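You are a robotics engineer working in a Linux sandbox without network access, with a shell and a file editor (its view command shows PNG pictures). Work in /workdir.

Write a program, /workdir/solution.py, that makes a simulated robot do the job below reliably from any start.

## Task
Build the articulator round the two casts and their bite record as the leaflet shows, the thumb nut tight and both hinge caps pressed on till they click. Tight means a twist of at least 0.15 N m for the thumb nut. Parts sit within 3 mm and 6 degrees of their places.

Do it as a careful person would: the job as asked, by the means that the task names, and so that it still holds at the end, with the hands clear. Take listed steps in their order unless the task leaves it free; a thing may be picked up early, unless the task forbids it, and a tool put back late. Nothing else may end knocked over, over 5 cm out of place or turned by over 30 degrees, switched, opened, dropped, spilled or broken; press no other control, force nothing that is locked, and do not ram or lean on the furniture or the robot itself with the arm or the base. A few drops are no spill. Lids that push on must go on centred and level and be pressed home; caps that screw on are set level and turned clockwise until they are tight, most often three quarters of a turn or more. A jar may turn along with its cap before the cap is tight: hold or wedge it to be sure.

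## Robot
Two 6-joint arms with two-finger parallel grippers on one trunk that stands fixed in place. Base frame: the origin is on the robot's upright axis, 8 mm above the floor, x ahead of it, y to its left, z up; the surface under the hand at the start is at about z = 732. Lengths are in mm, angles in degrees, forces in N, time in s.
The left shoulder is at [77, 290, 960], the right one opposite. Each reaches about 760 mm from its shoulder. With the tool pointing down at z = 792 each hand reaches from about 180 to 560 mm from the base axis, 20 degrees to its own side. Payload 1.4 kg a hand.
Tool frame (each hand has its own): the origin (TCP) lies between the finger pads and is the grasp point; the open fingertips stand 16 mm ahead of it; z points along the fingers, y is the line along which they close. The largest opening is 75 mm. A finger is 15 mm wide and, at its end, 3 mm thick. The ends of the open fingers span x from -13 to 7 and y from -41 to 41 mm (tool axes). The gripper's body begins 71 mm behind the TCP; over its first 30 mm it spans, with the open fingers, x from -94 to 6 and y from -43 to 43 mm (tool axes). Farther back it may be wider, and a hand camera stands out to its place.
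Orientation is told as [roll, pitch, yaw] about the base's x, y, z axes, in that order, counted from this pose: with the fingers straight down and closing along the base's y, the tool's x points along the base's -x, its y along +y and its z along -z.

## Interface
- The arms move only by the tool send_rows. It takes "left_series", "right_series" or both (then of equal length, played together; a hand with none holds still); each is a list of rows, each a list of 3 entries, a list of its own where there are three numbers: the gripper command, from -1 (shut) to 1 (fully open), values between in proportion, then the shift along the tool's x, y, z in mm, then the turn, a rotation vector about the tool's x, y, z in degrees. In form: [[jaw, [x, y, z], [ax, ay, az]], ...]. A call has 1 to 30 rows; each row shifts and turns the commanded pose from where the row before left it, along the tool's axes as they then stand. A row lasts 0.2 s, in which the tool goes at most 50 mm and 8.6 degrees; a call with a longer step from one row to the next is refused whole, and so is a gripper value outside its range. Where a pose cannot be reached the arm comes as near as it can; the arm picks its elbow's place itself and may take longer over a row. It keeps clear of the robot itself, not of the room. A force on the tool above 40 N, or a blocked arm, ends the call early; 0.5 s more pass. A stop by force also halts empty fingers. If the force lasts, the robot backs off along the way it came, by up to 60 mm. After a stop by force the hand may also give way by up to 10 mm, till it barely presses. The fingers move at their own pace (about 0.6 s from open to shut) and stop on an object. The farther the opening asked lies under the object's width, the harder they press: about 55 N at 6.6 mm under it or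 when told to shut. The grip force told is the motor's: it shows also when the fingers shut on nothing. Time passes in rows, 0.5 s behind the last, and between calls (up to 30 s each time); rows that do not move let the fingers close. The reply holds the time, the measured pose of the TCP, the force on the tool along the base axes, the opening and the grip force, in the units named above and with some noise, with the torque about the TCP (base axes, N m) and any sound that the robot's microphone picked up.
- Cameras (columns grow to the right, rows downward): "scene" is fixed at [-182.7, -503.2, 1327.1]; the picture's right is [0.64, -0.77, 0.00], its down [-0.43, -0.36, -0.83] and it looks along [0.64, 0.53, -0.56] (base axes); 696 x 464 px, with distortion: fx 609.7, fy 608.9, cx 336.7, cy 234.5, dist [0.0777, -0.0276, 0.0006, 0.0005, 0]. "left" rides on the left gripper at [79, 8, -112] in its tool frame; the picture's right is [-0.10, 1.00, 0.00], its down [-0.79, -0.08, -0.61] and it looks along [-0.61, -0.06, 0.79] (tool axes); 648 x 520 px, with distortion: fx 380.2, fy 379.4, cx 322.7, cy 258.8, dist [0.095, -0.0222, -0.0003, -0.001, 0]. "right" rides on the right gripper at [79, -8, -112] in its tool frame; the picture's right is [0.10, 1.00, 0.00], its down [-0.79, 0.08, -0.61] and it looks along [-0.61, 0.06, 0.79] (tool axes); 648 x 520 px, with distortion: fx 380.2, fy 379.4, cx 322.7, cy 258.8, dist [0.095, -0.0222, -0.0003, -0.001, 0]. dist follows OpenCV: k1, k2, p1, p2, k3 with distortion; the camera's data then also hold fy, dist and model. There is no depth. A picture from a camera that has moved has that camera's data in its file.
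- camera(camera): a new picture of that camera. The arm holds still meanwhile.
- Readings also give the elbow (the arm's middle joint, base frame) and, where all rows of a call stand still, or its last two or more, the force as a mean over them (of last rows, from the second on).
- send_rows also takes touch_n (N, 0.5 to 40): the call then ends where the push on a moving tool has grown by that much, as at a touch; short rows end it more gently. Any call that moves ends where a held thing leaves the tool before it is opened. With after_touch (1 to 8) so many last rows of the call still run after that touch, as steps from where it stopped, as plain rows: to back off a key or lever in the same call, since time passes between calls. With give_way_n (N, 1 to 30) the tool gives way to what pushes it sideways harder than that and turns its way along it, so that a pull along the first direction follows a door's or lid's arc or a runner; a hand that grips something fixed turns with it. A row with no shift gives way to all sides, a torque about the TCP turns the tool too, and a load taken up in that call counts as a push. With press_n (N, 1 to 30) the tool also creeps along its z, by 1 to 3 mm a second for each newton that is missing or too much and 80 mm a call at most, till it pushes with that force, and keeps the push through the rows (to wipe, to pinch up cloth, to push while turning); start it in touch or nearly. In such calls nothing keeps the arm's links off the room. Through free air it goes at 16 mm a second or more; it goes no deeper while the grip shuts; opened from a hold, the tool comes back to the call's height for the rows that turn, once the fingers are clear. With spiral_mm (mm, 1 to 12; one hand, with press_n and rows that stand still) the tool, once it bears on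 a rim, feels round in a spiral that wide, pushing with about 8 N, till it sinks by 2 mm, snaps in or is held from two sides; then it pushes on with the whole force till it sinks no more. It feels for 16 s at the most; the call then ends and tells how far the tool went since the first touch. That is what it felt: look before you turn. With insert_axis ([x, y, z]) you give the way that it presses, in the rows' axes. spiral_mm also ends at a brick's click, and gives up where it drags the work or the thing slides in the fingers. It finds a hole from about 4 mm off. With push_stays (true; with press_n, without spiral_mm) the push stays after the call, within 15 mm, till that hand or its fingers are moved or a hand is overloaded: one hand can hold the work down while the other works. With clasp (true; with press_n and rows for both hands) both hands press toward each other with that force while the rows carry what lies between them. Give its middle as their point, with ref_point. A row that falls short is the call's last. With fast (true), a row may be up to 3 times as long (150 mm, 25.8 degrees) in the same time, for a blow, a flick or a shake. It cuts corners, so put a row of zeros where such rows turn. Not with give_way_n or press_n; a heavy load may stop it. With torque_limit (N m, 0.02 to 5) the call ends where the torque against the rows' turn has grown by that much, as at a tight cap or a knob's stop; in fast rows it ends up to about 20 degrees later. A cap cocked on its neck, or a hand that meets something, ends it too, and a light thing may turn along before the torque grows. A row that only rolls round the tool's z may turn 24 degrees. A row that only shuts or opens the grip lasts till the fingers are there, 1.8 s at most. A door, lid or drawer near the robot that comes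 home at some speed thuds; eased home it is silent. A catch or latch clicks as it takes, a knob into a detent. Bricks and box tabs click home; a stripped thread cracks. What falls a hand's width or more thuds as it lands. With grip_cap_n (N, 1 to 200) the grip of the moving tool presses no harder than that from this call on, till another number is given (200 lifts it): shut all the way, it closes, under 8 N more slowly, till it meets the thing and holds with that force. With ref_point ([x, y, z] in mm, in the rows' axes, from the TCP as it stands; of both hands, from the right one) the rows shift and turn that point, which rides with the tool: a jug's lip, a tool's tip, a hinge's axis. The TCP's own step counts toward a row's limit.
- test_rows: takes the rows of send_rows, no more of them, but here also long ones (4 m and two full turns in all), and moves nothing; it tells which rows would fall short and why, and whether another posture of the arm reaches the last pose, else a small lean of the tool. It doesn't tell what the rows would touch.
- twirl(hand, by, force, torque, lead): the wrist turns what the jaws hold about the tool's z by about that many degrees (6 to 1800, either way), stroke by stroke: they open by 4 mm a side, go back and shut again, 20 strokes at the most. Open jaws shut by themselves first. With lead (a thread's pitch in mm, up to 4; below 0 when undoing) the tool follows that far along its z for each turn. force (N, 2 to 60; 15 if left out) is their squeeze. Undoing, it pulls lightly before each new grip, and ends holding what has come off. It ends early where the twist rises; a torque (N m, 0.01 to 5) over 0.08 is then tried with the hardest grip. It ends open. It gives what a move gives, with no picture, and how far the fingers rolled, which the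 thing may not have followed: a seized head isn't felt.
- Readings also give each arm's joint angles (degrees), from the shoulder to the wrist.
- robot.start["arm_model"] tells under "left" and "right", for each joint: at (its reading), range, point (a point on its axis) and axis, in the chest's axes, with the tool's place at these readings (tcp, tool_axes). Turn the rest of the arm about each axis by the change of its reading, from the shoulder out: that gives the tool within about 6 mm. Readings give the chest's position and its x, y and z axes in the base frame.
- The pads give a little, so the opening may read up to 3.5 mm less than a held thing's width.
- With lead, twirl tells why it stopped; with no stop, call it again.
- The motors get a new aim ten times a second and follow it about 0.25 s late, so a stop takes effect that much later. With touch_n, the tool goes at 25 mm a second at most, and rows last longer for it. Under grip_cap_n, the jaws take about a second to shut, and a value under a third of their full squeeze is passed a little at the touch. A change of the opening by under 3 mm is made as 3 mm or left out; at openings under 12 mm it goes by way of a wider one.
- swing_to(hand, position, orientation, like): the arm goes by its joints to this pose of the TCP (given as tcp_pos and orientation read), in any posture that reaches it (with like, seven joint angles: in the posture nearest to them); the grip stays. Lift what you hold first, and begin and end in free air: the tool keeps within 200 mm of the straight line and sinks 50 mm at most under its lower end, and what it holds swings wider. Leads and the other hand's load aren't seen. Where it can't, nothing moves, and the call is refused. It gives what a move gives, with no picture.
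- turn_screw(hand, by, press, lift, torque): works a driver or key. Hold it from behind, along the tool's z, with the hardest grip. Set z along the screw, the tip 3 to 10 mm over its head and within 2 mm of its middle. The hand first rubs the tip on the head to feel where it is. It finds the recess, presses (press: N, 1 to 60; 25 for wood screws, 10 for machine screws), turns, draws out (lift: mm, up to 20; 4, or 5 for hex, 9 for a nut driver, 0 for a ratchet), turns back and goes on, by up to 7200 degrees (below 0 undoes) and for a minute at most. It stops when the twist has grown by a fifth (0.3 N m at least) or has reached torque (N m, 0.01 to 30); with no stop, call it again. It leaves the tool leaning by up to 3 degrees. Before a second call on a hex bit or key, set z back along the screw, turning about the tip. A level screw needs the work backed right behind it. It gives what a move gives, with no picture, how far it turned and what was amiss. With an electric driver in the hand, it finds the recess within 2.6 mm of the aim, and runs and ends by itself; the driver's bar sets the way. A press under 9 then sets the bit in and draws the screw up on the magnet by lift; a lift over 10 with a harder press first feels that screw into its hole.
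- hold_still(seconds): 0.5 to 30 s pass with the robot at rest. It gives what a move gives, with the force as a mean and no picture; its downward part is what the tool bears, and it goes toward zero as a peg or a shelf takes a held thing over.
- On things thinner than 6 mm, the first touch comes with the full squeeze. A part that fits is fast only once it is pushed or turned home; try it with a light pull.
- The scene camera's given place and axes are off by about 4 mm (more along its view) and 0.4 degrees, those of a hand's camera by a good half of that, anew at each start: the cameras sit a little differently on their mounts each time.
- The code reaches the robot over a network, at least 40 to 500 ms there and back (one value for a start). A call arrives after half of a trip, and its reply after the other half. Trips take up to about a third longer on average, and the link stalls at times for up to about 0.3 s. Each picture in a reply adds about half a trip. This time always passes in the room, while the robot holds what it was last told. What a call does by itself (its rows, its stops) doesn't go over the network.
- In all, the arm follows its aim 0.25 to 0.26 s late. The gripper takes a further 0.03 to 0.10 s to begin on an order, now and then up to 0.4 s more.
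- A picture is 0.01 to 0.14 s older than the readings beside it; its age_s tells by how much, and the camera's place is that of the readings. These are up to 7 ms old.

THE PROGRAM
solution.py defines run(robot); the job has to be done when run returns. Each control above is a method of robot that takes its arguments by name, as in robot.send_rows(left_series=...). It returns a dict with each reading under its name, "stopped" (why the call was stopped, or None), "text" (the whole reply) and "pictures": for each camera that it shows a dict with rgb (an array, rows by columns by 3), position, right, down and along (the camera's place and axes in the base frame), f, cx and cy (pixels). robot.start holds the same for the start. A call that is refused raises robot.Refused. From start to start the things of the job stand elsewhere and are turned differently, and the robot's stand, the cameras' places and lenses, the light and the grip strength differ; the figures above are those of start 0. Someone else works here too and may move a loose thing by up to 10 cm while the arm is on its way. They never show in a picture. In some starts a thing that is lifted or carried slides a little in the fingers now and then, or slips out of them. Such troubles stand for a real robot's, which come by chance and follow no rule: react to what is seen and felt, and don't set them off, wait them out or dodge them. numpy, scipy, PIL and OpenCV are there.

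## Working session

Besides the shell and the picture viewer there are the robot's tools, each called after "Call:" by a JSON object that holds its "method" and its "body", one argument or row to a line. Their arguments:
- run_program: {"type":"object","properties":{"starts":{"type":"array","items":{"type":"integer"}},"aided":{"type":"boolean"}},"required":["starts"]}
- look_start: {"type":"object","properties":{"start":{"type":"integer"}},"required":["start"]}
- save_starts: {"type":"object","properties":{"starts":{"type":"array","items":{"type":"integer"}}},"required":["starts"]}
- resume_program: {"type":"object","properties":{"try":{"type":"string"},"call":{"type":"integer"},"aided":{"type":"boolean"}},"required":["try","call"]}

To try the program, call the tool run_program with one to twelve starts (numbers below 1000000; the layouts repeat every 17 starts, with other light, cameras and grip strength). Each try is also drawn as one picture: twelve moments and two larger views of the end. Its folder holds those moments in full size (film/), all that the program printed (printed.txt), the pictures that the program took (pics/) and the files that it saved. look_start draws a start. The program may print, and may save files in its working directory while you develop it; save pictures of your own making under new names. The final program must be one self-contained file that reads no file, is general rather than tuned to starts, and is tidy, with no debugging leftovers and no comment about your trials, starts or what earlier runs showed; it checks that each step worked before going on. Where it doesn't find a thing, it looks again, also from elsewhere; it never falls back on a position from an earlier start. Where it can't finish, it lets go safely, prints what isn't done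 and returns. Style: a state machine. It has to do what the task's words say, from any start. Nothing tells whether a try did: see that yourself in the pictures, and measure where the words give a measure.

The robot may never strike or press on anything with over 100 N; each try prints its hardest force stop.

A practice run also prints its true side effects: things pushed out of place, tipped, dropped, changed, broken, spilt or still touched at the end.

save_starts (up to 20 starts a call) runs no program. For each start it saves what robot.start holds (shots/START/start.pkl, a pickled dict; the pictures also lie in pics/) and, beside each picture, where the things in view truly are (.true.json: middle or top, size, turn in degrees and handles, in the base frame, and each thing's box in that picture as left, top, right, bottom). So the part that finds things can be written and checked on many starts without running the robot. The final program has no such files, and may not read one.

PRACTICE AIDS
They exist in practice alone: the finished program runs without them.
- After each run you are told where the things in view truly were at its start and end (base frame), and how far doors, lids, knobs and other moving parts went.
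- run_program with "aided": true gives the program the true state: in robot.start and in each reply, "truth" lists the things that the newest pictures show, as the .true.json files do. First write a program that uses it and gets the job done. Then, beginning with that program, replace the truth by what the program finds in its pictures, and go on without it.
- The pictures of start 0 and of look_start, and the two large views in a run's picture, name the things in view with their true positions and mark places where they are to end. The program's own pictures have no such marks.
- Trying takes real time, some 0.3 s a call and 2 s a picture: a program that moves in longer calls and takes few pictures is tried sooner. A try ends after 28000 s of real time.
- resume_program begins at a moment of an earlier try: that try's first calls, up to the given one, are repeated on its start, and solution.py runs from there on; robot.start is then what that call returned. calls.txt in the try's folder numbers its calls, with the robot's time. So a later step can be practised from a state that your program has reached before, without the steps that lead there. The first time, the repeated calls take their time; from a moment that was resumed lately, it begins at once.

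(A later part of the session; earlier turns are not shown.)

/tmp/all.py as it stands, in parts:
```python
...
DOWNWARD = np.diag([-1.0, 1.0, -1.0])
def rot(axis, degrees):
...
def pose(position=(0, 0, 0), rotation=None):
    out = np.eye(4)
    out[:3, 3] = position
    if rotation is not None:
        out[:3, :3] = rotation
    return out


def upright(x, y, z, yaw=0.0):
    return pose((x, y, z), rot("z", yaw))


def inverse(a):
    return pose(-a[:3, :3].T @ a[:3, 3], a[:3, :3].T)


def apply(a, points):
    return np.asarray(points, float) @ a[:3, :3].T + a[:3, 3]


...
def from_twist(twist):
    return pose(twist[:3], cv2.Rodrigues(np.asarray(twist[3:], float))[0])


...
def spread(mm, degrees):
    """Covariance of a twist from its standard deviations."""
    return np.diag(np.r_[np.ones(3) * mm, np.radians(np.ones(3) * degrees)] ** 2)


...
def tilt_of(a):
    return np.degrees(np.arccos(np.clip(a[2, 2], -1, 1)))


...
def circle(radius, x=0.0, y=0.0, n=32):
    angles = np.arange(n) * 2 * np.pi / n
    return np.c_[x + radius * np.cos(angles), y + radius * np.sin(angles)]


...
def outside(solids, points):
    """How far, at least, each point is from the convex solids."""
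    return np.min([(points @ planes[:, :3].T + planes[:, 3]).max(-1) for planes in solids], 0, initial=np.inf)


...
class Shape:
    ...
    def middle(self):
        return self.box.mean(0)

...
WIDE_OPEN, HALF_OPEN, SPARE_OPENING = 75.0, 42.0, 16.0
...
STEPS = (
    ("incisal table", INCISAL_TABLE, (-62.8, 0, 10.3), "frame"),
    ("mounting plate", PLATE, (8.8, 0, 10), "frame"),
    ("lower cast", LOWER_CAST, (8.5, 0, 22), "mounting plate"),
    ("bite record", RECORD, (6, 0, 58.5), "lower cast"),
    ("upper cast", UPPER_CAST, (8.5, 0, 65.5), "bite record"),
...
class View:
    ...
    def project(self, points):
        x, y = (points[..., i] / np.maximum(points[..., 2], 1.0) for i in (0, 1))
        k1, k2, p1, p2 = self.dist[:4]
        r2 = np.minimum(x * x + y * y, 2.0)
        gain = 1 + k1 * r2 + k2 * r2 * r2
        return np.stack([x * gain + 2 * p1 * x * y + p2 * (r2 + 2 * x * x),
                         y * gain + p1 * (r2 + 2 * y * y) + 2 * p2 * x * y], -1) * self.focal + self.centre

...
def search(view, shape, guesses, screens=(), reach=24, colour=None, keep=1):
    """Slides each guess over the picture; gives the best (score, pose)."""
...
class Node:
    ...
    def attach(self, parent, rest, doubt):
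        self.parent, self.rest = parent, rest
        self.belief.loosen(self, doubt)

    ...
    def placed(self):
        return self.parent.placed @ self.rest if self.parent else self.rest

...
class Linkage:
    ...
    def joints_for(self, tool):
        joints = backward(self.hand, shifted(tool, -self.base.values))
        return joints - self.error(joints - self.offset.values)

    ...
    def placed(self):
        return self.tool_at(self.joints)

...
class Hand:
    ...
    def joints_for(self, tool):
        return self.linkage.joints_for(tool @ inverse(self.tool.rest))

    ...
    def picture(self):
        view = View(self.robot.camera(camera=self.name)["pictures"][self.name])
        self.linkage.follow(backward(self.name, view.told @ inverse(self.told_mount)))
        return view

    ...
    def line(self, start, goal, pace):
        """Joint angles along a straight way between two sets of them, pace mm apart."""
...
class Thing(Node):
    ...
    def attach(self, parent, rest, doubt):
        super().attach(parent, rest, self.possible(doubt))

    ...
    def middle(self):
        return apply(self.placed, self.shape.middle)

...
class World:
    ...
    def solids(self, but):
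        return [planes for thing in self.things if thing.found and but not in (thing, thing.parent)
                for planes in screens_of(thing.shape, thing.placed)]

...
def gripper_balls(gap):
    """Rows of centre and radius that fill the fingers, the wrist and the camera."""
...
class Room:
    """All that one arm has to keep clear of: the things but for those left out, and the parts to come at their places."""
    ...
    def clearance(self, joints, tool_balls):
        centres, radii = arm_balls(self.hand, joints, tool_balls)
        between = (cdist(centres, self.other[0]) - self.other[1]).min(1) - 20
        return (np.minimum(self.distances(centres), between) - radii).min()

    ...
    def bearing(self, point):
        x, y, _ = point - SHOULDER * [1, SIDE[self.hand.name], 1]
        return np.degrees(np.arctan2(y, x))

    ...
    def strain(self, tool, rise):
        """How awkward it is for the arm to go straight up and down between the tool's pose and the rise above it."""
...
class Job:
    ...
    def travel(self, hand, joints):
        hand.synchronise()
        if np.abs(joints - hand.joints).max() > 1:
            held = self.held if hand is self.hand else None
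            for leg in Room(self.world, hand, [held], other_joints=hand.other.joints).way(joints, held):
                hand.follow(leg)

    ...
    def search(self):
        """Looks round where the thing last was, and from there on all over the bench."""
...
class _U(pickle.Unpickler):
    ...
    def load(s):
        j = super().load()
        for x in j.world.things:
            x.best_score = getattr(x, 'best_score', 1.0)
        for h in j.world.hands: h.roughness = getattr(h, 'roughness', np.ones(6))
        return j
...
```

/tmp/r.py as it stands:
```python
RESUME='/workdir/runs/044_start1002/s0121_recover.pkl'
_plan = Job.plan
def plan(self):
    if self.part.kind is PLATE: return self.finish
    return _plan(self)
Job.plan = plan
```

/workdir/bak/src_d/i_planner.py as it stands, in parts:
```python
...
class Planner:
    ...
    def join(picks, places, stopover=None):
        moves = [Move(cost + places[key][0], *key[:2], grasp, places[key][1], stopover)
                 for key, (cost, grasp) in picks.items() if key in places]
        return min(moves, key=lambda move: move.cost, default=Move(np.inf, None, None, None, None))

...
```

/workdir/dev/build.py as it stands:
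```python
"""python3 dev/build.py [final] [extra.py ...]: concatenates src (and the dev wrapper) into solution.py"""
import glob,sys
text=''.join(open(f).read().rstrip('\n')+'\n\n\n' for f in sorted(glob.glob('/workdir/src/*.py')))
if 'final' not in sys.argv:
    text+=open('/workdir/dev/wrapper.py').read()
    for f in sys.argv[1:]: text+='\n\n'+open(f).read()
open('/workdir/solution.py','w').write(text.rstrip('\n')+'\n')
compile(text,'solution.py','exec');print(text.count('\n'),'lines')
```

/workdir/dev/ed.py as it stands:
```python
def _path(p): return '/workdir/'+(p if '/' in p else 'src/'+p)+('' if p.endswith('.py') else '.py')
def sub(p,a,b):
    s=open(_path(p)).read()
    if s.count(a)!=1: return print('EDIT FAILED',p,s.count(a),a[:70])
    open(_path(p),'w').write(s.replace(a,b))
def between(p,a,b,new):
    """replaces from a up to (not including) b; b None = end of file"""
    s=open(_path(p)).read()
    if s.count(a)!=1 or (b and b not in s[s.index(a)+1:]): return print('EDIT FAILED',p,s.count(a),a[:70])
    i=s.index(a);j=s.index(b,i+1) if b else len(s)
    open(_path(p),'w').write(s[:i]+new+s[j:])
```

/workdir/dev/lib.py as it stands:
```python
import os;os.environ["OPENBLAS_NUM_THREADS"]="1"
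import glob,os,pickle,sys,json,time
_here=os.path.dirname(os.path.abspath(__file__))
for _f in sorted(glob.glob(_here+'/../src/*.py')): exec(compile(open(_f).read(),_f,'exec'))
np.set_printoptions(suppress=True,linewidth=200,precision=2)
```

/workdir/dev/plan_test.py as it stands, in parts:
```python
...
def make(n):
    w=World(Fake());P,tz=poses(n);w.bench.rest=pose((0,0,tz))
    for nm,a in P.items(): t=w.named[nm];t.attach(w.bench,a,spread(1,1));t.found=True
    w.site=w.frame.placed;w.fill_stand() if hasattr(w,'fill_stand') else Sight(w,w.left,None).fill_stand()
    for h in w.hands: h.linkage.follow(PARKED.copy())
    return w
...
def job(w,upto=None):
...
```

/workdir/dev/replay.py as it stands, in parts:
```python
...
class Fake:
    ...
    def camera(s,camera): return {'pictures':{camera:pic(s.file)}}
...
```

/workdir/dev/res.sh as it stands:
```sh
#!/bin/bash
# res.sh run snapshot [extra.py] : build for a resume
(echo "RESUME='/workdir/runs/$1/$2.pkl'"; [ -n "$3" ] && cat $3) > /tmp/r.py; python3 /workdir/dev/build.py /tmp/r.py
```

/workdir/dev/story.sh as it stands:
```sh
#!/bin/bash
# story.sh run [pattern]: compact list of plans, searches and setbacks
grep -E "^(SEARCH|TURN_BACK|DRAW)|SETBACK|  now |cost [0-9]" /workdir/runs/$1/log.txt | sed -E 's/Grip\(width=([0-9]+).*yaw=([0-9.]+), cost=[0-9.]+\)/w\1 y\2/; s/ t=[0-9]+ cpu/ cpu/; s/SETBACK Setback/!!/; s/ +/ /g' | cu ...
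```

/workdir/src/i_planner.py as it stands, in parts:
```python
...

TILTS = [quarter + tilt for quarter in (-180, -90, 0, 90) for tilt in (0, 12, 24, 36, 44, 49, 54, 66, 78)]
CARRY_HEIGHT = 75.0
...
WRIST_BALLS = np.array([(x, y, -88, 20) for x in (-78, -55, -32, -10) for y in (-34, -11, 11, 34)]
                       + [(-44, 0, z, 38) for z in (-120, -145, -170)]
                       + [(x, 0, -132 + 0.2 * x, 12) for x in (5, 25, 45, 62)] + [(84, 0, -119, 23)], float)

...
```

View /tmp/m.png

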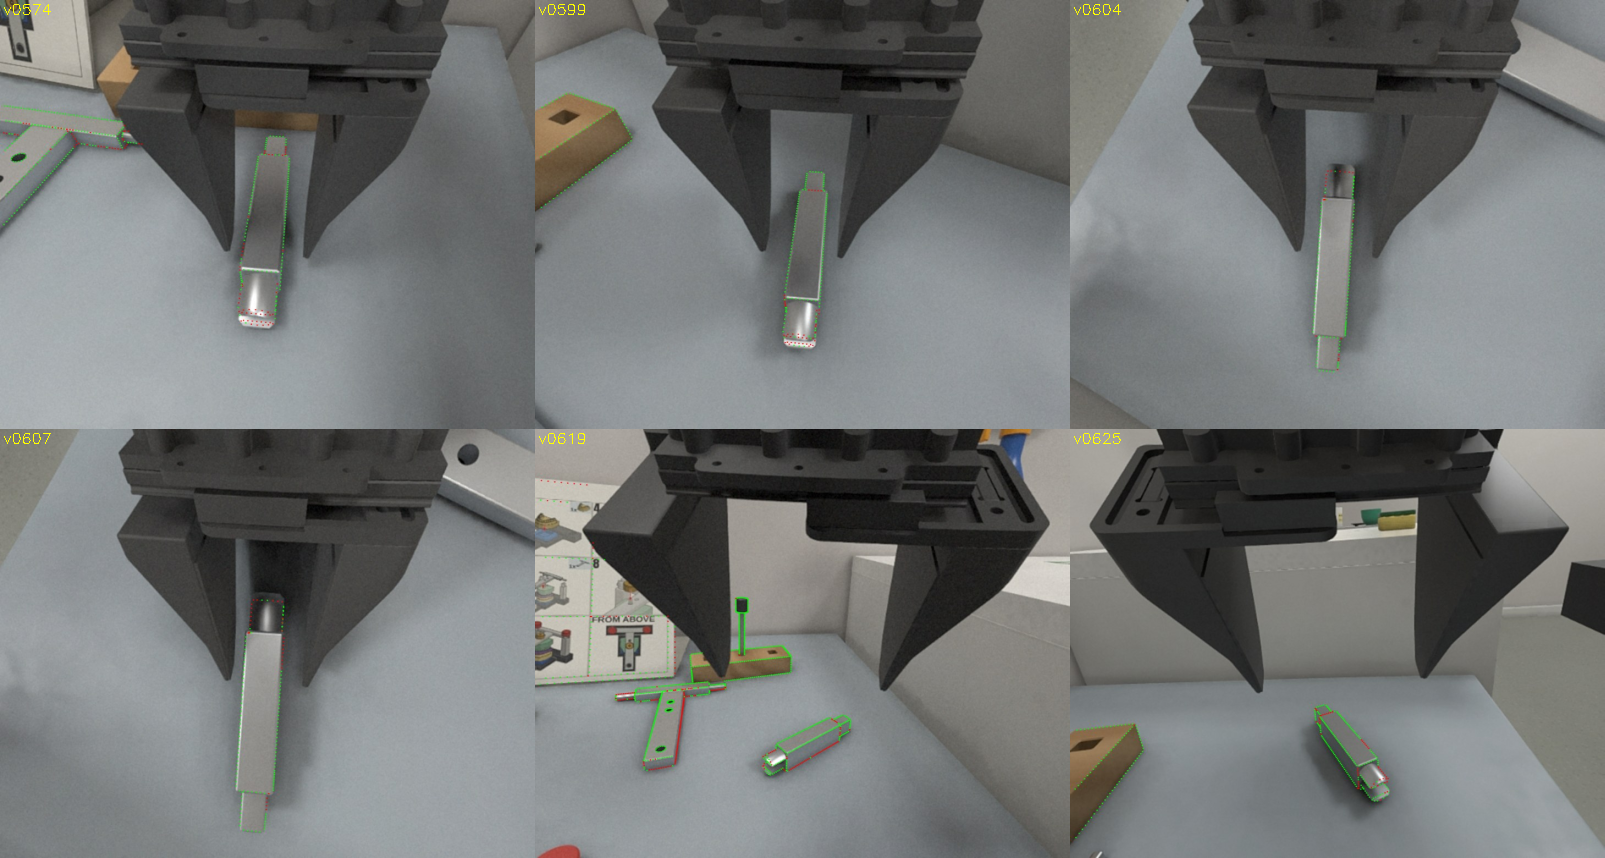

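```bash
cd /workdir && grep -n -B2 "SETBACK Setback('the hand has met\|SETBACK Setback('the fingers do not get" runs/04[36]_*/log.txt runs/028_*/log.txt | grep -v "^--" | awk 'NR%3==2' | cut -c1-170; echo; for r in runs/04[36]_* runs/028_*; do grep -A3 "^PLAN\|^SEARCH" $r/log.txt >/dev/null; dev/story.sh $(basename $r) | tr '|' '\n' | grep -A1 "post.* tilt 4[49]\|pin.* tilt 4[49]" | grep -v "^--" | cut -c1-50 | tr '\n' '|' | sed "s/^/$(basename $r): /"; echo; done
```

```text
runs/043_start51/log.txt-676-    creep #395 [-0.8  3.  -7.6  0.1  0.4  0.1] -> [-0.8  3.  -7.1  0.3  0.6  0.1] dq [-0.01 -0.28  0.65 -0.66 -0.01 -0.01] F [-2.  -1.5 13.1]
runs/043_start51/log.txt-869-    follow #517 l 3 [312. 289. 766.] q [-20.  58.  98.  66.  62.  34.] err [-0.03 -2.57 -1.2   4.79  1.32  1.14] load [ 0.33 -0.49  0.57 -1.0
runs/043_start51/log.txt-928-      surprise left post [ 2.95 -0.85 -1.56 -0.19  2.02 -1.41]
runs/043_start51/log.txt-954-    follow #570 l 3 [313. 258. 758.] q [-15.  53. 105.  57.  60.  41.] err [ 0.12 -1.27 -0.78  3.79 -0.29  0.25] load [ 0.42 -0.41  1.55 -1.2
runs/043_start51/log.txt-983-    creep #588 [ -1.3  -0.9 -11.3  -0.5  -0.7  -0.6] -> [ -1.6  -0.9 -11.7  -0.3  -1.4  -0.6] dq [ 0.05  0.52 -0.78  0.97 -0.01 -0.04] F [-0.
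runs/043_start52/log.txt-883-    follow #506 l 3 [376. 235. 773.] q [-11.  60.  88.  67.  54.  33.] err [-0.21 -2.5  -0.68  4.32  0.31  1.23] load [-0.12  0.45 -0.59  0.2
runs/043_start52/log.txt-910-    creep #521 [ -5.8   0.3 -16.5   0.4   0.   -1.1] -> [ -6.1   0.2 -16.6   0.6  -0.7  -1.1] dq [-0.03  0.56 -0.84  0.98 -0.01 -0.11] F [-1.
runs/043_start52/log.txt-941-    creep #540 [ 1.1  1.3 -5.1  0.1 -1.3 -0.5] -> [ 1.1  1.2 -4.8  0.1 -1.3 -0.5] dq [ 0.01  0.05 -0.05  0.01  0.01 -0.  ] F [-1.  -0.5  9.3]
runs/043_start52/log.txt-966-      surprise right post [-0.09 -0.42 -0.95 -0.2   3.04 -0.69]
runs/043_start52/log.txt-1952-    follow #1132 r 5 [348. -75. 779.] q [19. 76. 58. 87. 51. 39.] err [-0.21 -3.14  0.1   2.66 -0.38  0.94] load [-0.22  0.3  -0.11 -0.31  0
runs/043_start52/log.txt-1998-    creep #1158 [-2.5 -1.3 -3.9  0.5  0.4 -0.2] -> [-2.5 -1.3 -3.9  0.5  0.4 -0.1] dq [-0.04  0.01  0.01 -0.01 -0.01  0.02] F [4.1 1.8 6.6]
runs/043_start52/log.txt-2180-    creep #1274 [ -8.3  -6.7 -18.8  -1.9   2.4   0.2] -> [ -7.7  -6.3 -18.7  -1.8   2.3   0.2] dq [ 0.05 -0.02  0.06  0.19  0.04  0.  ] F [-
runs/043_start52/log.txt-2211-    creep #1292 [ -6.   -1.9 -13.6  -0.8   0.9   0.3] -> [ -6.6  -2.5 -13.   -1.    1.2   0.3] dq [ 0.   -0.02  0.14 -0.47 -0.06  0.01] F [-
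runs/043_start55/log.txt-125-    creep #78 [-1.2 -0.8 -7.   0.4  0.3 -0.3] -> [-1.6 -1.1 -7.8  1.2  0.3 -0.6] dq [-0.14  0.16 -0.12 -0.14 -0.69  0.59] F [-5.2 -0.5  8.7]
runs/043_start55/log.txt-215-    creep #129 [-1.2 -2.4 -5.8 -0.8 -0.8  0.7] -> [-1.2 -2.3 -5.6 -0.8 -0.7  0.7] dq [ 0.05 -0.02  0.01 -0.03  0.03 -0.02] F [-0.3  0.8  8.6]
runs/043_start55/log.txt-248-    creep #147 [ 1.3 -0.  -4.  -0.  -0.2 -0.2] -> [ 1.3  0.  -3.9  0.  -0.2 -0.2] dq [ 0.01  0.   -0.01 -0.01  0.04  0.01] F [-1.9  0.1  4.6]
runs/046_start54/log.txt-1021-    creep #608 [-4.9  2.8 -8.2 -1.1  0.9  0.6] -> [-4.3  2.7 -7.5 -1.   0.8  0.6] dq [-0.05 -0.05  0.11 -0.11 -0.2  -0.07] F [-2.2 -1.2 13.9
runs/046_start54/log.txt-1176-    creep #713 [ -2.3   0.5 -16.9  -1.9   0.9   0.6] -> [ -2.5   0.7 -16.7  -1.9   0.8   0.6] dq [-0.03  0.15 -0.22  0.19 -0.11  0.  ] F [-2
runs/046_start54/log.txt-1303-    creep #801 [-0.9  0.  -4.8 -0.3  0.1 -0.2] -> [-0.8 -0.  -4.6 -0.3  0.1 -0.2] dq [-0.    0.03 -0.01 -0.02 -0.01 -0.  ] F [-1.7  1.4  8.1
runs/046_start61/log.txt-1022-    creep #613 [-2.8 -1.1 -5.6  0.4  0.  -0.2] -> [-2.7 -1.1 -5.6  0.4 -0.  -0.2] dq [ 0.03 -0.02  0.04 -0.02 -0.01 -0.08] F [-1.2  0.8 13.2
runs/046_start61/log.txt-1083-    follow #656 r 3 [ 409. -222.  766.] q [ 38.  51. 109.  32. 136. -74.] err [ 0.26 -2.23 -0.17  3.84  1.06 -0.02] load [-0.01  0.52 -0.33 
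runs/046_start61/log.txt-1148-    creep #706 [-0.3  0.  -5.2 -0.  -0.3 -0.4] -> [-0.9 -0.2 -5.1  0.  -0.3 -0.5] dq [ 0.02  0.08 -0.09 -0.11  0.1  -0.13] F [-4.9  0.1 14.1
runs/046_start61/log.txt-1210-    follow #751 r 3 [ 410. -223.  766.] q [ 37.  50. 109.  31. 136. -74.] err [ 0.26 -2.28 -0.18  3.49  1.03  0.05] load [ 0.    0.44 -0.21 
runs/046_start62/log.txt-1984-    creep #1231 [-1.5 -1.1 -5.5 -1.  -0.3  0. ] -> [-1.8 -0.7 -5.4 -1.  -0.3  0.1] dq [-0.07  0.03 -0.02 -0.02  0.   -0.07] F [-4.6 -3.  12.
runs/028_start20/log.txt-130-    creep #76 [ 0.1  0.1 -3.3  0.3  0.3  0.4] -> [ 0.3  0.6 -3.2  0.6  0.2  0.5] dq [-0.14  0.08  0.   -0.09 -0.33 -0.01] F [-6.   3.9  9.8]
runs/028_start20/log.txt-163-    creep #95 [-2.5  0.4 -3.5 -0.3  0.5 -0.1] -> [-2.1  1.4 -3.3 -0.3  0.4  0. ] dq [ 0.14  0.03 -0.1   0.18 -0.01  0.07] F [-2.8  0.3  3.8]

043_start51:  left post left w18 y0.0 tilt 44 cost 4.4 | !!('the hand has met something')| left post left w18 y0.0 tilt 49 cost 9.2 | touch left cost 2.1 lean 10 [ 6.95 -39.39 0. ]| left post left w18 y0.0 tilt 49 cost 8.7 | !!('the hand has met something')| left post left w18 y0.0 tilt 49 cost 12.2 | !!('the hand has met something')| left post left w18 y0.0 tilt 49 cost 14.8 | !!('the hand has met something')|
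043_start52:  right post left w18 y0.0 tilt 44 cost 6.6 | !!('the hand has met something')| right post left w18 y0.0 tilt 49 cost 12.2 | !!('the hand has met something')| right post left w18 y0.0 tilt 49 cost 14.6 | !!('the fingers do not get round it')| right post left w18 y0.0 tilt 49 cost 16.5 | !!('the hand has met something')|




046_start54:  left post left w18 y0.0 tilt 44 cost 5.5 | right post right w18 y0.0 tilt 36 cost 3.6 | right post left w22 y90 tilt 49 cost 17.9 stopove| !!('the hand has met something')| right post left w18 y0.0 tilt 49 cost 10.8 | !!('it is no longer there')| right post left w18 y0.0 tilt 44 cost 11.2 | !!('the hand has met something')| right post left w18 y0.0 tilt 44 cost 14.2 | !!('it is no longer there')| right post left w18 y0.0 tilt 49 cost 14.3 | !!('the fingers do not get round it')|
046_start56:  left post right w18 y0.0 tilt 44 cost 6.4 | right post right w18 y0.0 tilt 36 cost 1.5 |

046_start61:  left post right w18 y0.0 tilt 44 cost 9.7 stopove| left post left w18 y0.0 tilt 24 cost 0.7 | right post right w18 y0.0 tilt 44 cost 4.5 | !!('slip')| right post right w18 y0.0 tilt 49 cost 10.0 | !!('the hand has met something')| right post right w18 y0.0 tilt 44 cost 11.2 | !!('the hand has met something')| right post right w18 y0.0 tilt 49 cost 13.4 | !!('the hand has met something')| right post right w18 y0.0 tilt 44 cost 14.2 | !!('the hand has met something')|
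046_start62:  right post right w18 y0.0 tilt 44 cost 5.0 | arm right w26 y0.0 tilt 0 cost 6.3 stopover|

028_start20:  left post left w18 y0.0 tilt 44 cost 5.5 | right post right w18 y0.0 tilt 36 cost 3.8 |


028_start28:  right post right w18 y0.0 tilt 44 cost 5.1 | !!('slip')|
```

```bash
cd /workdir && ls runs/046_start61/s06[01]*.pkl && cat > /tmp/peek.py <<'E'
def recover(self):
    w = self.world; h = self.hand; o = h.other
    print('tool', h.tool.placed.round(2), 'bench', w.bench.placed[2, 3])
    self.robot.camera(camera='scene')
    p = apply(h.tool.placed, (-70, 0, -50))
    room = Room(w, o, other_joints=h.joints); n = 0
    for swing in (0, 25, 50):
        for tilt, away in itertools.product((55, 48, 40), (170, 220)):
            attitude = rot("z", room.bearing(p) + swing) @ rot("y", -tilt) @ DOWNWARD
            tool = pose(p, attitude) @ pose((0.35 * away - 36, 0, -away))
            if room.strain(tool, 0) < 8 and room.clearance(o.joints_for(tool), gripper_balls(WIDE_OPEN)) > 10:
                self.travel(o, o.joints_for(tool)); v = o.picture()
                im = cv2.resize(v.rgb[..., ::-1], None, fx=1.5, fy=1.5).copy()
                for c in [(-94, y, z) for y in (-43, 43) for z in (-71, -101)] + [(6, y, -71) for y in (-43, 43)] + [(-5, y, 15) for y in (-17, 17)]:
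                    q = apply(h.tool.placed, c); g = np.r_[q[:2], w.bench.placed[2, 3]]
                    a, b = (1.5 * v.project(apply(inverse(o.camera.placed), np.array([q, g])))).astype(int)
                    cv2.line(im, tuple(a.tolist()), tuple(b.tolist()), (0, 0, 255), 1); cv2.circle(im, tuple(a.tolist()), 2, (0, 255, 0), -1)
                cv2.imwrite('peek%d.png' % n, (255 * (im[::-1, ::-1] / 255.) ** .7).astype(np.uint8)); n += 1
                break
Job.recover = recover
E
dev/res.sh 046_start61 s0614_recover /tmp/peek.py
```

```text
runs/046_start61/s0614_recover.pkl
2820 lines
```

Call:
{"method": "resume_program", "body": {
  "try": "046_start61",
  "call": 613
}}

```text
start 61: the program ran to its end; ended at 1315 s after 15 calls; force stops 0; side effects: none; picture: runs/047_start61/film.png
truly, at the start (base frame, mm): incisal table middle [409.0, 375.0, 745.0], turned 55.0 degrees; mounting plate middle [412.0, 283.0, 744.0], turned -72.0 degrees; yellow lower cast middle [335.0, 398.0, 754.0], turned 14.0 degrees; bite record middle [490.0, 406.0, 740.0], turned -119.0 degrees; green upper cast middle [511.0, 295.0, 765.0], turned -60.0 degrees; fork post middle [619.0, -122.0, 801.0], turned -79.0 degrees; fork post middle [639.0, -220.0, 801.0], turned -79.0 degrees; articulator arm middle [495.0, -87.0, 740.0], turned -85.0 degrees; incisal pin middle [630.0, -172.0, 797.0], turned -79.0 degrees; hinge cap middle [328.0, -54.0, 742.0], turned 97.0 degrees; hinge cap middle [356.0, -5.0, 742.0], turned 156.0 degrees; thumb nut middle [294.0, 259.0, 741.0], turned 48.0 degrees; articulator frame middle [453.0, 136.0, 748.0], turned -89.0 degrees; disinfectant spray bottle middle [581.0, -513.0, 1017.0], turned -89.0 degrees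; disinfectant spray bottle trigger middle [581.0, -483.0, 1085.0], turned to -0.0 degrees (shut 0.0, open 20.0); articulator leaflet middle [704.0, 138.0, 867.0], turned -89.0 degrees
truly, at the end (base frame, mm): incisal table middle [391.0, 135.0, 755.0], turned -44.0 degrees; mounting plate middle [462.0, 135.0, 754.0], turned -89.0 degrees; yellow lower cast middle [462.0, 135.0, 777.0], turned -89.0 degrees; bite record middle [460.0, 135.0, 798.0], turned -89.0 degrees; green upper cast middle [462.0, 135.0, 830.0], turned -89.0 degrees; fork post middle [519.0, 191.0, 799.0], turned -89.0 degrees; fork post middle [422.0, -240.0, 745.0], turned -150.0 degrees; articulator arm middle [495.0, -87.0, 740.0], turned -85.0 degrees; incisal pin middle [626.0, -173.0, 797.0], turned -80.0 degrees; hinge cap middle [328.0, -54.0, 742.0], turned 97.0 degrees; hinge cap middle [356.0, -5.0, 742.0], turned 156.0 degrees; thumb nut middle [294.0, 259.0, 741.0], turned 48.0 degrees; disinfectant spray bottle trigger middle [581.0, -483.0, 1085.0], turned to -0.0 degrees (shut 0.0, open 20.0); disinfectant spray bottle middle [581.0, -513.0, 1017.0], turned -89.0 degrees; articulator frame middle [453.0, 136.0, 748.0], turned -89.0 degrees
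truly, parts that move: disinfectant spray bottle trigger turns from 0 (shut) to 20 (open) degrees: -0 at the start, -0 to -0 on the way, -0 at the end
755.35]
 [   0.      0.      0.      1.  ]] bench 732.2521613909217
recover, right post: there is no clear way
tool [[   0.38   -0.87    0.33  411.95]
 [  -0.65   -0.5    -0.57 -221.31]
 [   0.66    0.01   -0.75  755.35]
 [   0.      0.      0.      1.  ]] bench 732.2521613909217
recover, right post: there is no clear way
tool [[   0.38   -0.87    0.33  411.95]
 [  -0.65   -0.5    -0.57 -221.31]
 [   0.66    0.01   -0.75  755.35]
 [   0.      0.      0.      1.  ]] bench 732.2521613909217
recover, right post: there is no clear way
tool [[   0.38   -0.87    0.33  411.95]
 [  -0.65   -0.5    -0.57 -221.31]
 [   0.66    0.01   -0.75  755.35]
 [   0.      0.      0.      1.  ]] bench 732.2521613909217
recover, right post: there is no clear way
tool [[   0.38   -0.87    0.33  411.95]
 [  -0.65   -0.5    -0.57 -221.31]
 [   0.66    0.01   -0.75  755.35]
 [   0.      0.      0.      1.  ]] bench 732.2521613909217
recover, right post: there is no clear way
tool [[   0.38   -0.87    0.33  411.95]
 [  -0.65   -0.5    -0.57 -221.31]
 [   0.66    0.01   -0.75  755.35]
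 [   0.      0.      0.      1.  ]] bench 732.2521613909217
recover, right post: there is no clear way
tool [[   0.38   -0.87    0.33  411.95]
 [  -0.65   -0.5    -0.57 -221.31]
 [   0.66    0.01   -0.75  755.35]
 [   0.      0.      0.      1.  ]] bench 732.2521613909217
recover, right post: there is no clear way
tool [[   0.38   -0.87    0.33  411.95]
 [  -0.65   -0.5    -0.57 -221.31]
 [   0.66    0.01   -0.75  755.35]
 [   0.      0.      0.      1.  ]] bench 732.2521613909217
recover, right post: there is no clear way
tool [[   0.38   -0.87    0.33  411.95]
 [  -0.65   -0.5    -0.57 -221.31]
 [   0.66    0.01   -0.75  755.35]
 [   0.      0.      0.      1.  ]] bench 732.2521613909217
recover, right post: there is no clear way
tool [[   0.38   -0.87    0.33  411.95]
 [  -0.65   -0.5    -0.57 -221.31]
 [   0.66    0.01   -0.75  755.35]
 [   0.      0.      0.      1.  ]] bench 732.2521613909217
recover, right post: there is no clear way
tool [[   0.38   -0.87    0.33  411.95]
 [  -0.65   -0.5    -0.57 -221.31]
 [   0.66    0.01   -0.75  755.35]
 [   0.      0.      0.      1.  ]] bench 732.2521613909217
recover, right post: there is no clear way
not done: the right post is not fitted
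not done: the arm is not fitted
not done: the thumb nut is not fitted
not done: the left cap is not fitted
not done: the right cap is not fitted
not done: the incisal pin is not fitted
calls 629 pics 12 clock 1315 cpu 5
```

```bash
cd /workdir && ls runs/047_start61/pics | head -8; ls runs/047_start61/film | head -20; f=$(ls runs/047_start61/pics/*scene.png | sed -n 2p); python3 - <<E
import cv2,json,numpy as np
f="$f";im=cv2.imread(f);m=json.load(open(f[:-4]+'.json'));print({k:m[k] for k in m if k!='rgb'})
R=np.array([m['right'],m['down'],m['along']]);p=np.array(m['position'])
T=np.array([[.38,-.87,.33,411.95],[-.65,-.5,-.57,-221.31],[.66,.01,-.75,755.35]])
def pr(q):
    c=R@(q-p);x=c[:2]/c[2];r=x@x;return x*(1+.0777*r-.0276*r*r)*m['f']+[m['cx'],m['cy']]
c=pr(T@[-50,0,-50,1]).astype(int);S=7
o=c-[70,60];crop=cv2.resize(im[o[1]:o[1]+120,o[0]:o[0]+140],None,fx=S,fy=S,interpolation=cv2.INTER_CUBIC);crop=(255*(crop/255.)**.6).astype(np.uint8)
for k in [(-94,y,z) for y in(-43,43) for z in(-71,-101)]+[(6,y,-71) for y in(-43,43)]+[(-5,y,15) for y in(-17,17)]:
    q=T@np.r_[k,1];g=np.r_[q[:2],732.3];a,b=[tuple(((pr(z)-o+.5)*S).astype(int).tolist()) for z in(q,g)]
    cv2.line(crop,a,b,(0,0,255),1);cv2.circle(crop,a,3,(0,255,0),-1)
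cv2.imwrite('/tmp/m.png',crop)
E
```

```text
674_scene.json
674_scene.png
675_scene.json
675_scene.png
676_scene.json
676_scene.png
677_scene.json
677_scene.png
00_0s.png
01_54s.png
02_105s.png
03_233s.png
04_364s.png
05_555s.png
06_764s.png
07_954s.png
08_1188s.png
09_1299s.png
10_1302s.png
11_1315s.png
{'position': [-14.3, 835.9, 1094.7], 'right': [-0.8839, -0.4677, 0.0], 'down': [-0.143, 0.2703, -0.9521], 'along': [0.4453, -0.8415, -0.3058], 'f': 614.3, 'cx': 336.7, 'cy': 234.5, 'fy': 613.5, 'dist': [0.0777, -0.0276, 0.0006, 0.0005, 0], 'model': 'radial', 'age_s': 0.095}
```

View /tmp/m.png

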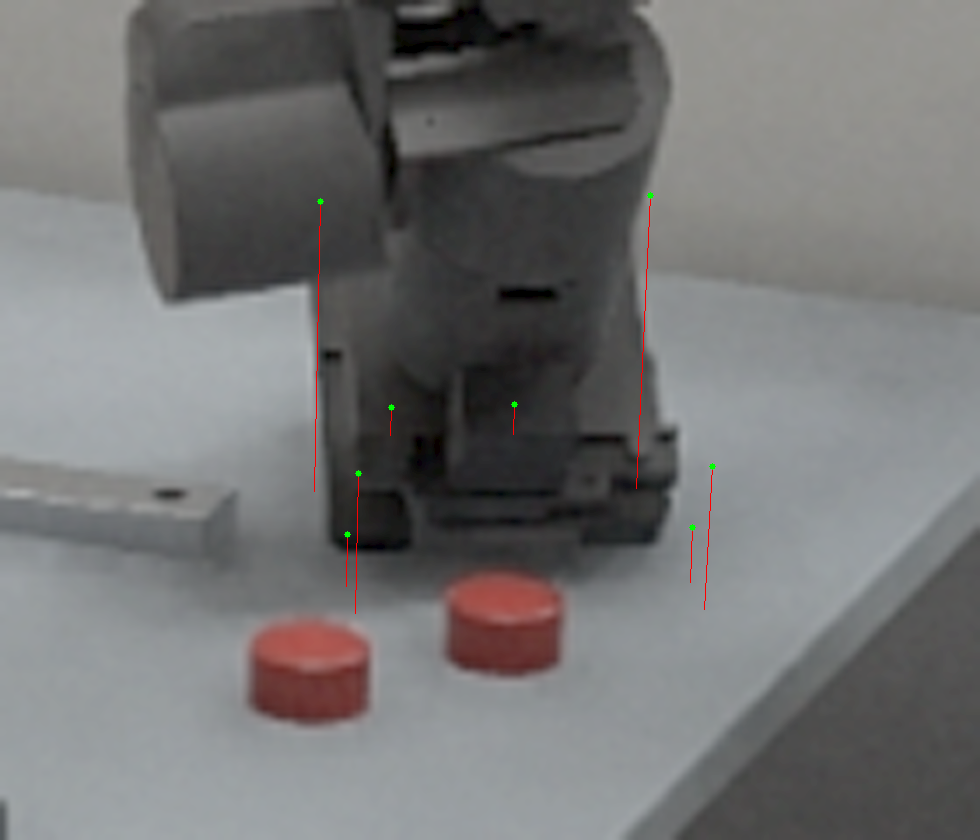

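```bash
cd /workdir && dev/py plan_test.py 0 1 2 3 4 5 6 7 8 > /tmp/p0a.txt 2>&1 &
cd /workdir && dev/py plan_test.py 9 10 11 12 13 14 15 16 > /tmp/p0b.txt 2>&1; wait; cat > /tmp/e.py <<'E'
from ed import *
sub('i_planner','''                       + [(-44, 0, z, 38) for z in (-120, -145, -170)]
''','''                       + [(-100, y, -77, 16) for y in (-30, 0, 30)] + [(-44, 0, z, 38) for z in (-120, -145, -170)]
''')
E
dev/py /tmp/e.py; dev/py plan_test.py 0 1 2 3 4 5 6 7 8 > /tmp/p1a.txt 2>&1 &
sleep 3; cd /workdir && dev/py plan_test.py 9 10 11 12 13 14 15 16 > /tmp/p1b.txt 2>&1; wait; cat /tmp/p0a.txt /tmp/p0b.txt | sed 's/ [0-9]*s$//' > /tmp/p0.txt; cat /tmp/p1a.txt /tmp/p1b.txt | sed 's/ [0-9]*s$//' > /tmp/p1.txt; diff /tmp/p0.txt /tmp/p1.txt; cat /tmp/p1.txt | cut -c1-250
```

```text
2,3c2,3
< 1 [462.  57.] itab:l0/0 mpla:l12/0 lcas:l12/1 brec:l12/1 ucas:l12/3 lpos:r36/8>t0 lpos:l36/2 rpos:r36/2 aarm:l44/3 tnut:r24/2 s208 lcap:l24/0 rcap:r44/2 ipin:r36/1
< 2 [447.  -7.] itab:l0/0 mpla:l12/0 lcas:l12/2 brec:l0/6>t0 brec:r12/1 ucas:l24/1 lpos:r36/2 rpos:r24/1 aarm:r24/1 tnut:r24/1 s168 lcap:r36/1 rcap:r44/2 ipin:r24/1
---
> 1 [462.  57.] itab:l0/0 mpla:l12/0 lcas:l12/1 brec:l24/2 ucas:l12/3 lpos:r36/8>t0 lpos:l36/2 rpos:r36/2 aarm:l44/3 tnut:r24/2 s208 lcap:l24/0 rcap:r49/3 ipin:r36/1
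> 2 [447.  -7.] itab:l0/0 mpla:l12/0 lcas:l12/2 brec:l0/6>t0 brec:r12/1 ucas:l24/1 lpos:r36/2 rpos:r24/1 aarm:r24/1 tnut:l24/1 s168 lcap:r36/1 rcap:r49/2 ipin:r24/1
8,9c8,9
< 7 [450.  63.] itab:l0/0 mpla:l12/0 lcas:r24/1 brec:l0/0 ucas:l24/10>t0 ucas:l12/2 lpos:r44/7 rpos:r36/1 aarm:r36/2 tnut:l12/1 s216 lcap:r44/2 rcap:r44/2 ipin:r24/1
< 8 [471.  34.] itab:l0/0 mpla:l12/0 lcas:l12/1 brec:l12/2 ucas:l24/1 lpos:r36/8>t0 lpos:l36/2 rpos:r36/2 aarm:r36/2 tnut:r49/3 s160 lcap:r49/3 rcap:r36/1 ipin:r24/1
---
> 7 [450.  63.] itab:l0/0 mpla:l24/1 lcas:r24/1 brec:l0/0 ucas:l24/10>t0 ucas:l12/2 lpos:r44/7 rpos:r36/1 aarm:r36/2 tnut:l12/1 s216 lcap:r44/2 rcap:r44/2 ipin:r24/1
> 8 [471.  34.] itab:l0/0 mpla:l12/0 lcas:l12/1 brec:l12/2 ucas:l24/1 lpos:r36/8>t0 lpos:l36/2 rpos:r36/2 aarm:r36/2 tnut:r49/3 s160 lcap:r49/4 rcap:r36/1 ipin:r24/1
17c17
< 16 [535. 101.] itab:l12/0 mpla:l24/2 lcas:l24/2 brec:l24/3 ucas:l24/1 lpos:r44/14>t0 lpos:l36/2 rpos:r49/9 aarm:l49/5 tnut:r49/3 s128 ipin:r54/10>t87 DRAG lcap [-20. -35.]/7 lcap:r49/15>t0 lcap:l36/1 rcap:r49/2 ipin:r54/3
---
> 16 [535. 101.] itab:l12/0 mpla:l24/2 lcas:l24/2 brec:l24/3 ucas:l24/1 lpos:r44/14>t0 lpos:l36/2 rpos:r49/9 aarm:l49/5 tnut:r44/4 s128 ipin:r54/11>t87 DRAG lcap [-20. -35.]/7 lcap:r49/15>t0 lcap:l36/1 rcap:r49/2 ipin:r54/3
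0 [402.  94.] itab:l0/0 mpla:l0/1 lcas:r24/1 brec:l0/1 ucas:l0/0 lpos:r24/6>t0 lpos:l12/0 rpos:r24/1 aarm:l24/1 tnut:l0/1 s216 lcap:l36/1 rcap:l36/1 ipin:r24/1
1 [462.  57.] itab:l0/0 mpla:l12/0 lcas:l12/1 brec:l24/2 ucas:l12/3 lpos:r36/8>t0 lpos:l36/2 rpos:r36/2 aarm:l44/3 tnut:r24/2 s208 lcap:l24/0 rcap:r49/3 ipin:r36/1
2 [447.  -7.] itab:l0/0 mpla:l12/0 lcas:l12/2 brec:l0/6>t0 brec:r12/1 ucas:l24/1 lpos:r36/2 rpos:r24/1 aarm:r24/1 tnut:l24/1 s168 lcap:r36/1 rcap:r49/2 ipin:r24/1
3 [529.  44.] itab:l12/0 mpla:l24/2 lcas:l24/1 brec:l36/5 ucas:l36/1 lpos:l44/8 rpos:r44/4 aarm:r-12/11>t0 aarm:r44/6 tnut:l36/2 s120 lcap:l36/1 rcap:l44/2 ipin:r36/1
4 [450. 104.] itab:l44/2 mpla:l0/0 lcas:l0/2 brec:l12/1 ucas:l12/1 lpos:r36/7>t0 lpos:l24/1 rpos:r36/2 aarm:l12/1 tnut:r36/2 s216 lcap:r49/2 rcap:r36/1 ipin:r36/1
5 [457.  44.] itab:l0/0 mpla:l12/0 lcas:l12/1 brec:l12/2 ucas:l12/1 lpos:r44/5 rpos:r36/1 aarm:r0/7>t0 aarm:l36/2 tnut:l-12/3 s208 lcap:r44/4 rcap:r36/1 ipin:r24/1
6 [430.   2.] itab:l0/0 mpla:l12/1 lcas:l0/7>t0 lcas:l12/0 brec:l0/5>t0 brec:r12/1 ucas:l24/2 lpos:r36/2 rpos:r24/1 aarm:r24/1 tnut:r36/2 s200 lcap:r36/2 rcap:r36/1 ipin:r24/1
7 [450.  63.] itab:l0/0 mpla:l24/1 lcas:r24/1 brec:l0/0 ucas:l24/10>t0 ucas:l12/2 lpos:r44/7 rpos:r36/1 aarm:r36/2 tnut:l12/1 s216 lcap:r44/2 rcap:r44/2 ipin:r24/1
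8 [471.  34.] itab:l0/0 mpla:l12/0 lcas:l12/1 brec:l12/2 ucas:l24/1 lpos:r36/8>t0 lpos:l36/2 rpos:r36/2 aarm:r36/2 tnut:r49/3 s160 lcap:r49/4 rcap:r36/1 ipin:r24/1
9 [410.  91.] itab:l0/0 mpla:l-12/1 lcas:l0/1 brec:l0/1 ucas:l0/0 lpos:r24/6>t0 lpos:l24/1 rpos:r24/2 aarm:l24/1 tnut:r24/1 s216 lcap:l36/1 rcap:r24/1 ipin:r24/1
10 [453. 136.] itab:l0/0 mpla:l0/0 lcas:l0/1 brec:l0/1 ucas:l12/0 lpos:r44/9>t0 lpos:l24/1 rpos:r44/4 aarm:l44/3 tnut:l0/1 s216 lcap:l12/0 rcap:l24/0 ipin:r36/1
11 [419. 173.] itab:l0/0 mpla:l0/0 lcas:l0/1 brec:l0/1 ucas:l0/2 lpos:l36/2 rpos:r44/5 aarm:r0/6>t0 aarm:l36/2 tnut:r44/2 s216 lcap:l12/0 rcap:r49/4 ipin:r36/1
12 [443. 149.] itab:l0/0 mpla:l0/0 lcas:l12/0 brec:l0/1 ucas:l0/1 lpos:r44/10>t0 lpos:l24/1 rpos:r44/5 aarm:l24/1 tnut:l12/1 s216 lcap:l49/2 rcap:l24/0 ipin:r36/1
13 [455.  97.] rcap:l24/6>t0 itab:l0/0 mpla:l0/0 lcas:l12/0 brec:l0/2 ucas:l24/1 lpos:r36/7>t0 lpos:l24/1 rpos:r36/2 aarm:l24/2 tnut:l24/1 s216 lcap:l44/2 rcap:l24/1 ipin:r36/1
14 [409.  42.] itab:l12/0 mpla:l0/1 lcas:l0/0 brec:l0/0 ucas:l0/2 lpos:r36/3 rpos:r24/1 aarm:r24/1 tnut:r24/1 s216 lcap:r36/2 rcap:r24/1 ipin:r24/1
15 [459. 132.] itab:l0/0 mpla:l0/0 lcas:l0/0 brec:l0/1 ucas:l12/3 lpos:r44/10>t0 lpos:l24/1 rpos:r44/5 aarm:l24/1 tnut:l24/2 s216 lcap:l24/1 rcap:r36/1 ipin:r36/1
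16 [535. 101.] itab:l12/0 mpla:l24/2 lcas:l24/2 brec:l24/3 ucas:l24/1 lpos:r44/14>t0 lpos:l36/2 rpos:r49/9 aarm:l49/5 tnut:r44/4 s128 ipin:r54/11>t87 DRAG lcap [-20. -35.]/7 lcap:r49/15>t0 lcap:l36/1 rcap:r49/2 ipin:r54/3
```

```bash
cd /workdir && for r in runs/04[356]_* runs/028_*; do dev/story.sh $(basename $r) | tr '|' '\n' | python3 -c "
import sys,re
L=[l.strip() for l in sys.stdin];on=False;out=[]
for l in L:
    m=re.search(r'now True .* tilt (\d+)',l)
    if m and int(m.group(1))>60: on=True;out.append('\n   [%s]'%m.group(1));name=None;continue
    if on:
        m=re.match(r'(?:\d+ +)?(.*) (left|right) w(\d+) y(\S+) tilt (\S+) cost (\S+) ?(\w*)',l)
        if m:
            if name and m.group(1)!=name: on=False;continue
            out.append('%s %s%s/%s%s'%('' if name else m.group(1),m.group(2)[0],m.group(5),m.group(6),'s' if m.group(7) else ''));name=m.group(1)
        elif l.startswith('!!'): out.append(' !'+l[4:22])
s=''.join(out)
print('$r'[5:],''.join('\n'+x for x in s.split('\n') if x and 'post' not in x and 'pin' not in x))"; done
```

```text
043_start51 
   [69] !it did not follow 
   [70]
   [71] !the hand has met s
   [62]
   [69]
   [74]
043_start52 
   [92]left cap r114/9.7s r49/2.8 !the hand has met s l102/7.4s r54/3.0 !the fingers do not r54/6.0
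   [90]right cap r54/3.0 !the fingers do not r54/6.0 !the fingers do not r49/8.0 !stopped: stopped i r-54/8.9
043_start55 
   [180]bite record l-136/21.4s !the fingers closed l-131/15.0s l-131/15.6s !the fingers closed l-126/21.3s l-131/24.6s !the fingers closed l-126/13.9s l-126/13.8s !the fingers closed l-114/15.5s l-126/16.7s l-126/16.9s !the fingers closed l-126/19.9s l-126/20.1s l-131/20.4s !the fingers closed l-126/19.9s l-126/20.0s l-131/23.4s !the fingers closed l-126/19.8s l-136/25.7s !stopped: stopped i !it is not seen in  l24/1.8
   [137]upper cast l-102/19.9s l-46/14.6s l12/0.3
   [91] !it is not under th !it is not under th
   [92] !it is not under th !it is not under th
   [93] !it is not under th !it is not under th
   [91] !it is not under th !it is not under th !it is not under th !it is not under th
043_start57 
   [90]lower cast r-41/17.5s l12/1.3
043_start58 
   [136]upper cast l102/21.6s l49/10.9s !it is not between 
   [89]upper cast l90/19.6s !it is not between 
   [90]upper cast l90/21.1s l54/9.4 !the arm does not r l54/12.5
043_start60 
   [88]thumb nut l-41/3.8 !it does not go in' l-36/3.5 r36/1.8
045_start1002 
   [180]incisal table r-136/32.1s l114/10.7s r-41/3.6
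046_start54 
046_start56 
046_start59 
   [90]thumb nut r114/11.0s r54/4.2
   [180]left cap r-131/13.2s r49/3.7
046_start61 
   [90]incisal table l-90/7.4s l-41/2.9 !it does not go in' l0/0.0
046_start62 
   [90]thumb nut r-90/21.4s l-41/3.8 !it does not go in' l0/0.8
   [180]left cap r-131/18.3s !the hand has met s l-41/5.4
046_start64 
   [73]upper cast l36/8.2
   [90]thumb nut l-46/5.4
028_start20 
   [91]incisal table l78/17.3s !the hand has met s l-78/18.2s !the fingers do not l66/12.8s l36/0.6
   [180]lower cast l168/17.2s l102/10.0s l54/3.2
   [89]
   [88]
028_start24 
   [91]incisal table l-66/7.6s l-24/1.4
   [90]upper cast l44/10.7s !it is no longer th l49/10.9s !it is no longer th l54/11.2s l54/11.3s !it is no longer th
   [90]upper cast l44/5.0
028_start26 
   [75] !no grasp takes it 
028_start28 
   [180]lower cast l168/16.7s l156/16.3s l114/10.9s l49/6.3
   [88]
```

```bash
cd /workdir && cat dev/lib.py | head -30; cat > dev/flip_test.py <<'E'
"""plans from each stance of each kind to the seat"""
from plan_test import *
r=np.random.default_rng(1)
for n in map(int,sys.argv[1:]):
  for i in (0,1,2,3,4,6,7,8,9,11):
    res=[]
    for st in STEPS[i][1].stances:
        if tilt_of(st)<30 and i!=11: continue
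        w=make(n);p=w.parts[i]
        for q in w.parts[:i]: q.attach(w.frame,q.seat,spread(1,1));q.set_on=q.fastened=True
        p.found=False
        for _ in range(500):
            a=upright(r.uniform(330,480),w.frame.middle[1]+r.uniform(-300,300),0,r.uniform(0,360))@st;sk=apply(w.bench.placed@a,p.shape.skin)
            if outside(w.solids(p),sk).min()>25: break
        p.attach(w.bench,a@from_twist(r.normal(0,[.3,.3,.3,.006,.006,.006])),spread(1,1));p.found=p.fallen=True
        w.parts=w.parts[:i+1]
        res.append('[%.0f] '%tilt_of(st)+' '.join(s.split(':')[-1] for s in job(w,i+1) if s[0]!='s'))
    print(n,STEPS[i][0],' | '.join(res),flush=True)
E
(SRC=bak/src_j dev/py flip_test.py 5 > /tmp/f0.txt 2>&1) & sleep 8
cat > /tmp/e.py <<'E'
from ed import *
sub('i_planner','(-100, y, -77, 16)','(-100, y, -77, 14)')
sub('i_planner','44, 49, 54,','44, 49, 51, 54,')
E
dev/py /tmp/e.py; dev/py flip_test.py 5 > /tmp/f1.txt 2>&1; wait; cat /tmp/f0.txt; echo; cat /tmp/f1.txt
```

```text
import os;os.environ["OPENBLAS_NUM_THREADS"]="1"
import glob,os,pickle,sys,json,time
_here=os.path.dirname(os.path.abspath(__file__))
for _f in sorted(glob.glob(_here+'/../src/*.py')): exec(compile(open(_f).read(),_f,'exec'))
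np.set_printoptions(suppress=True,linewidth=200,precision=2)
Still running in the background as job /tmp/bash_jobs.1000/98206ff0728d (pid 16803).
```

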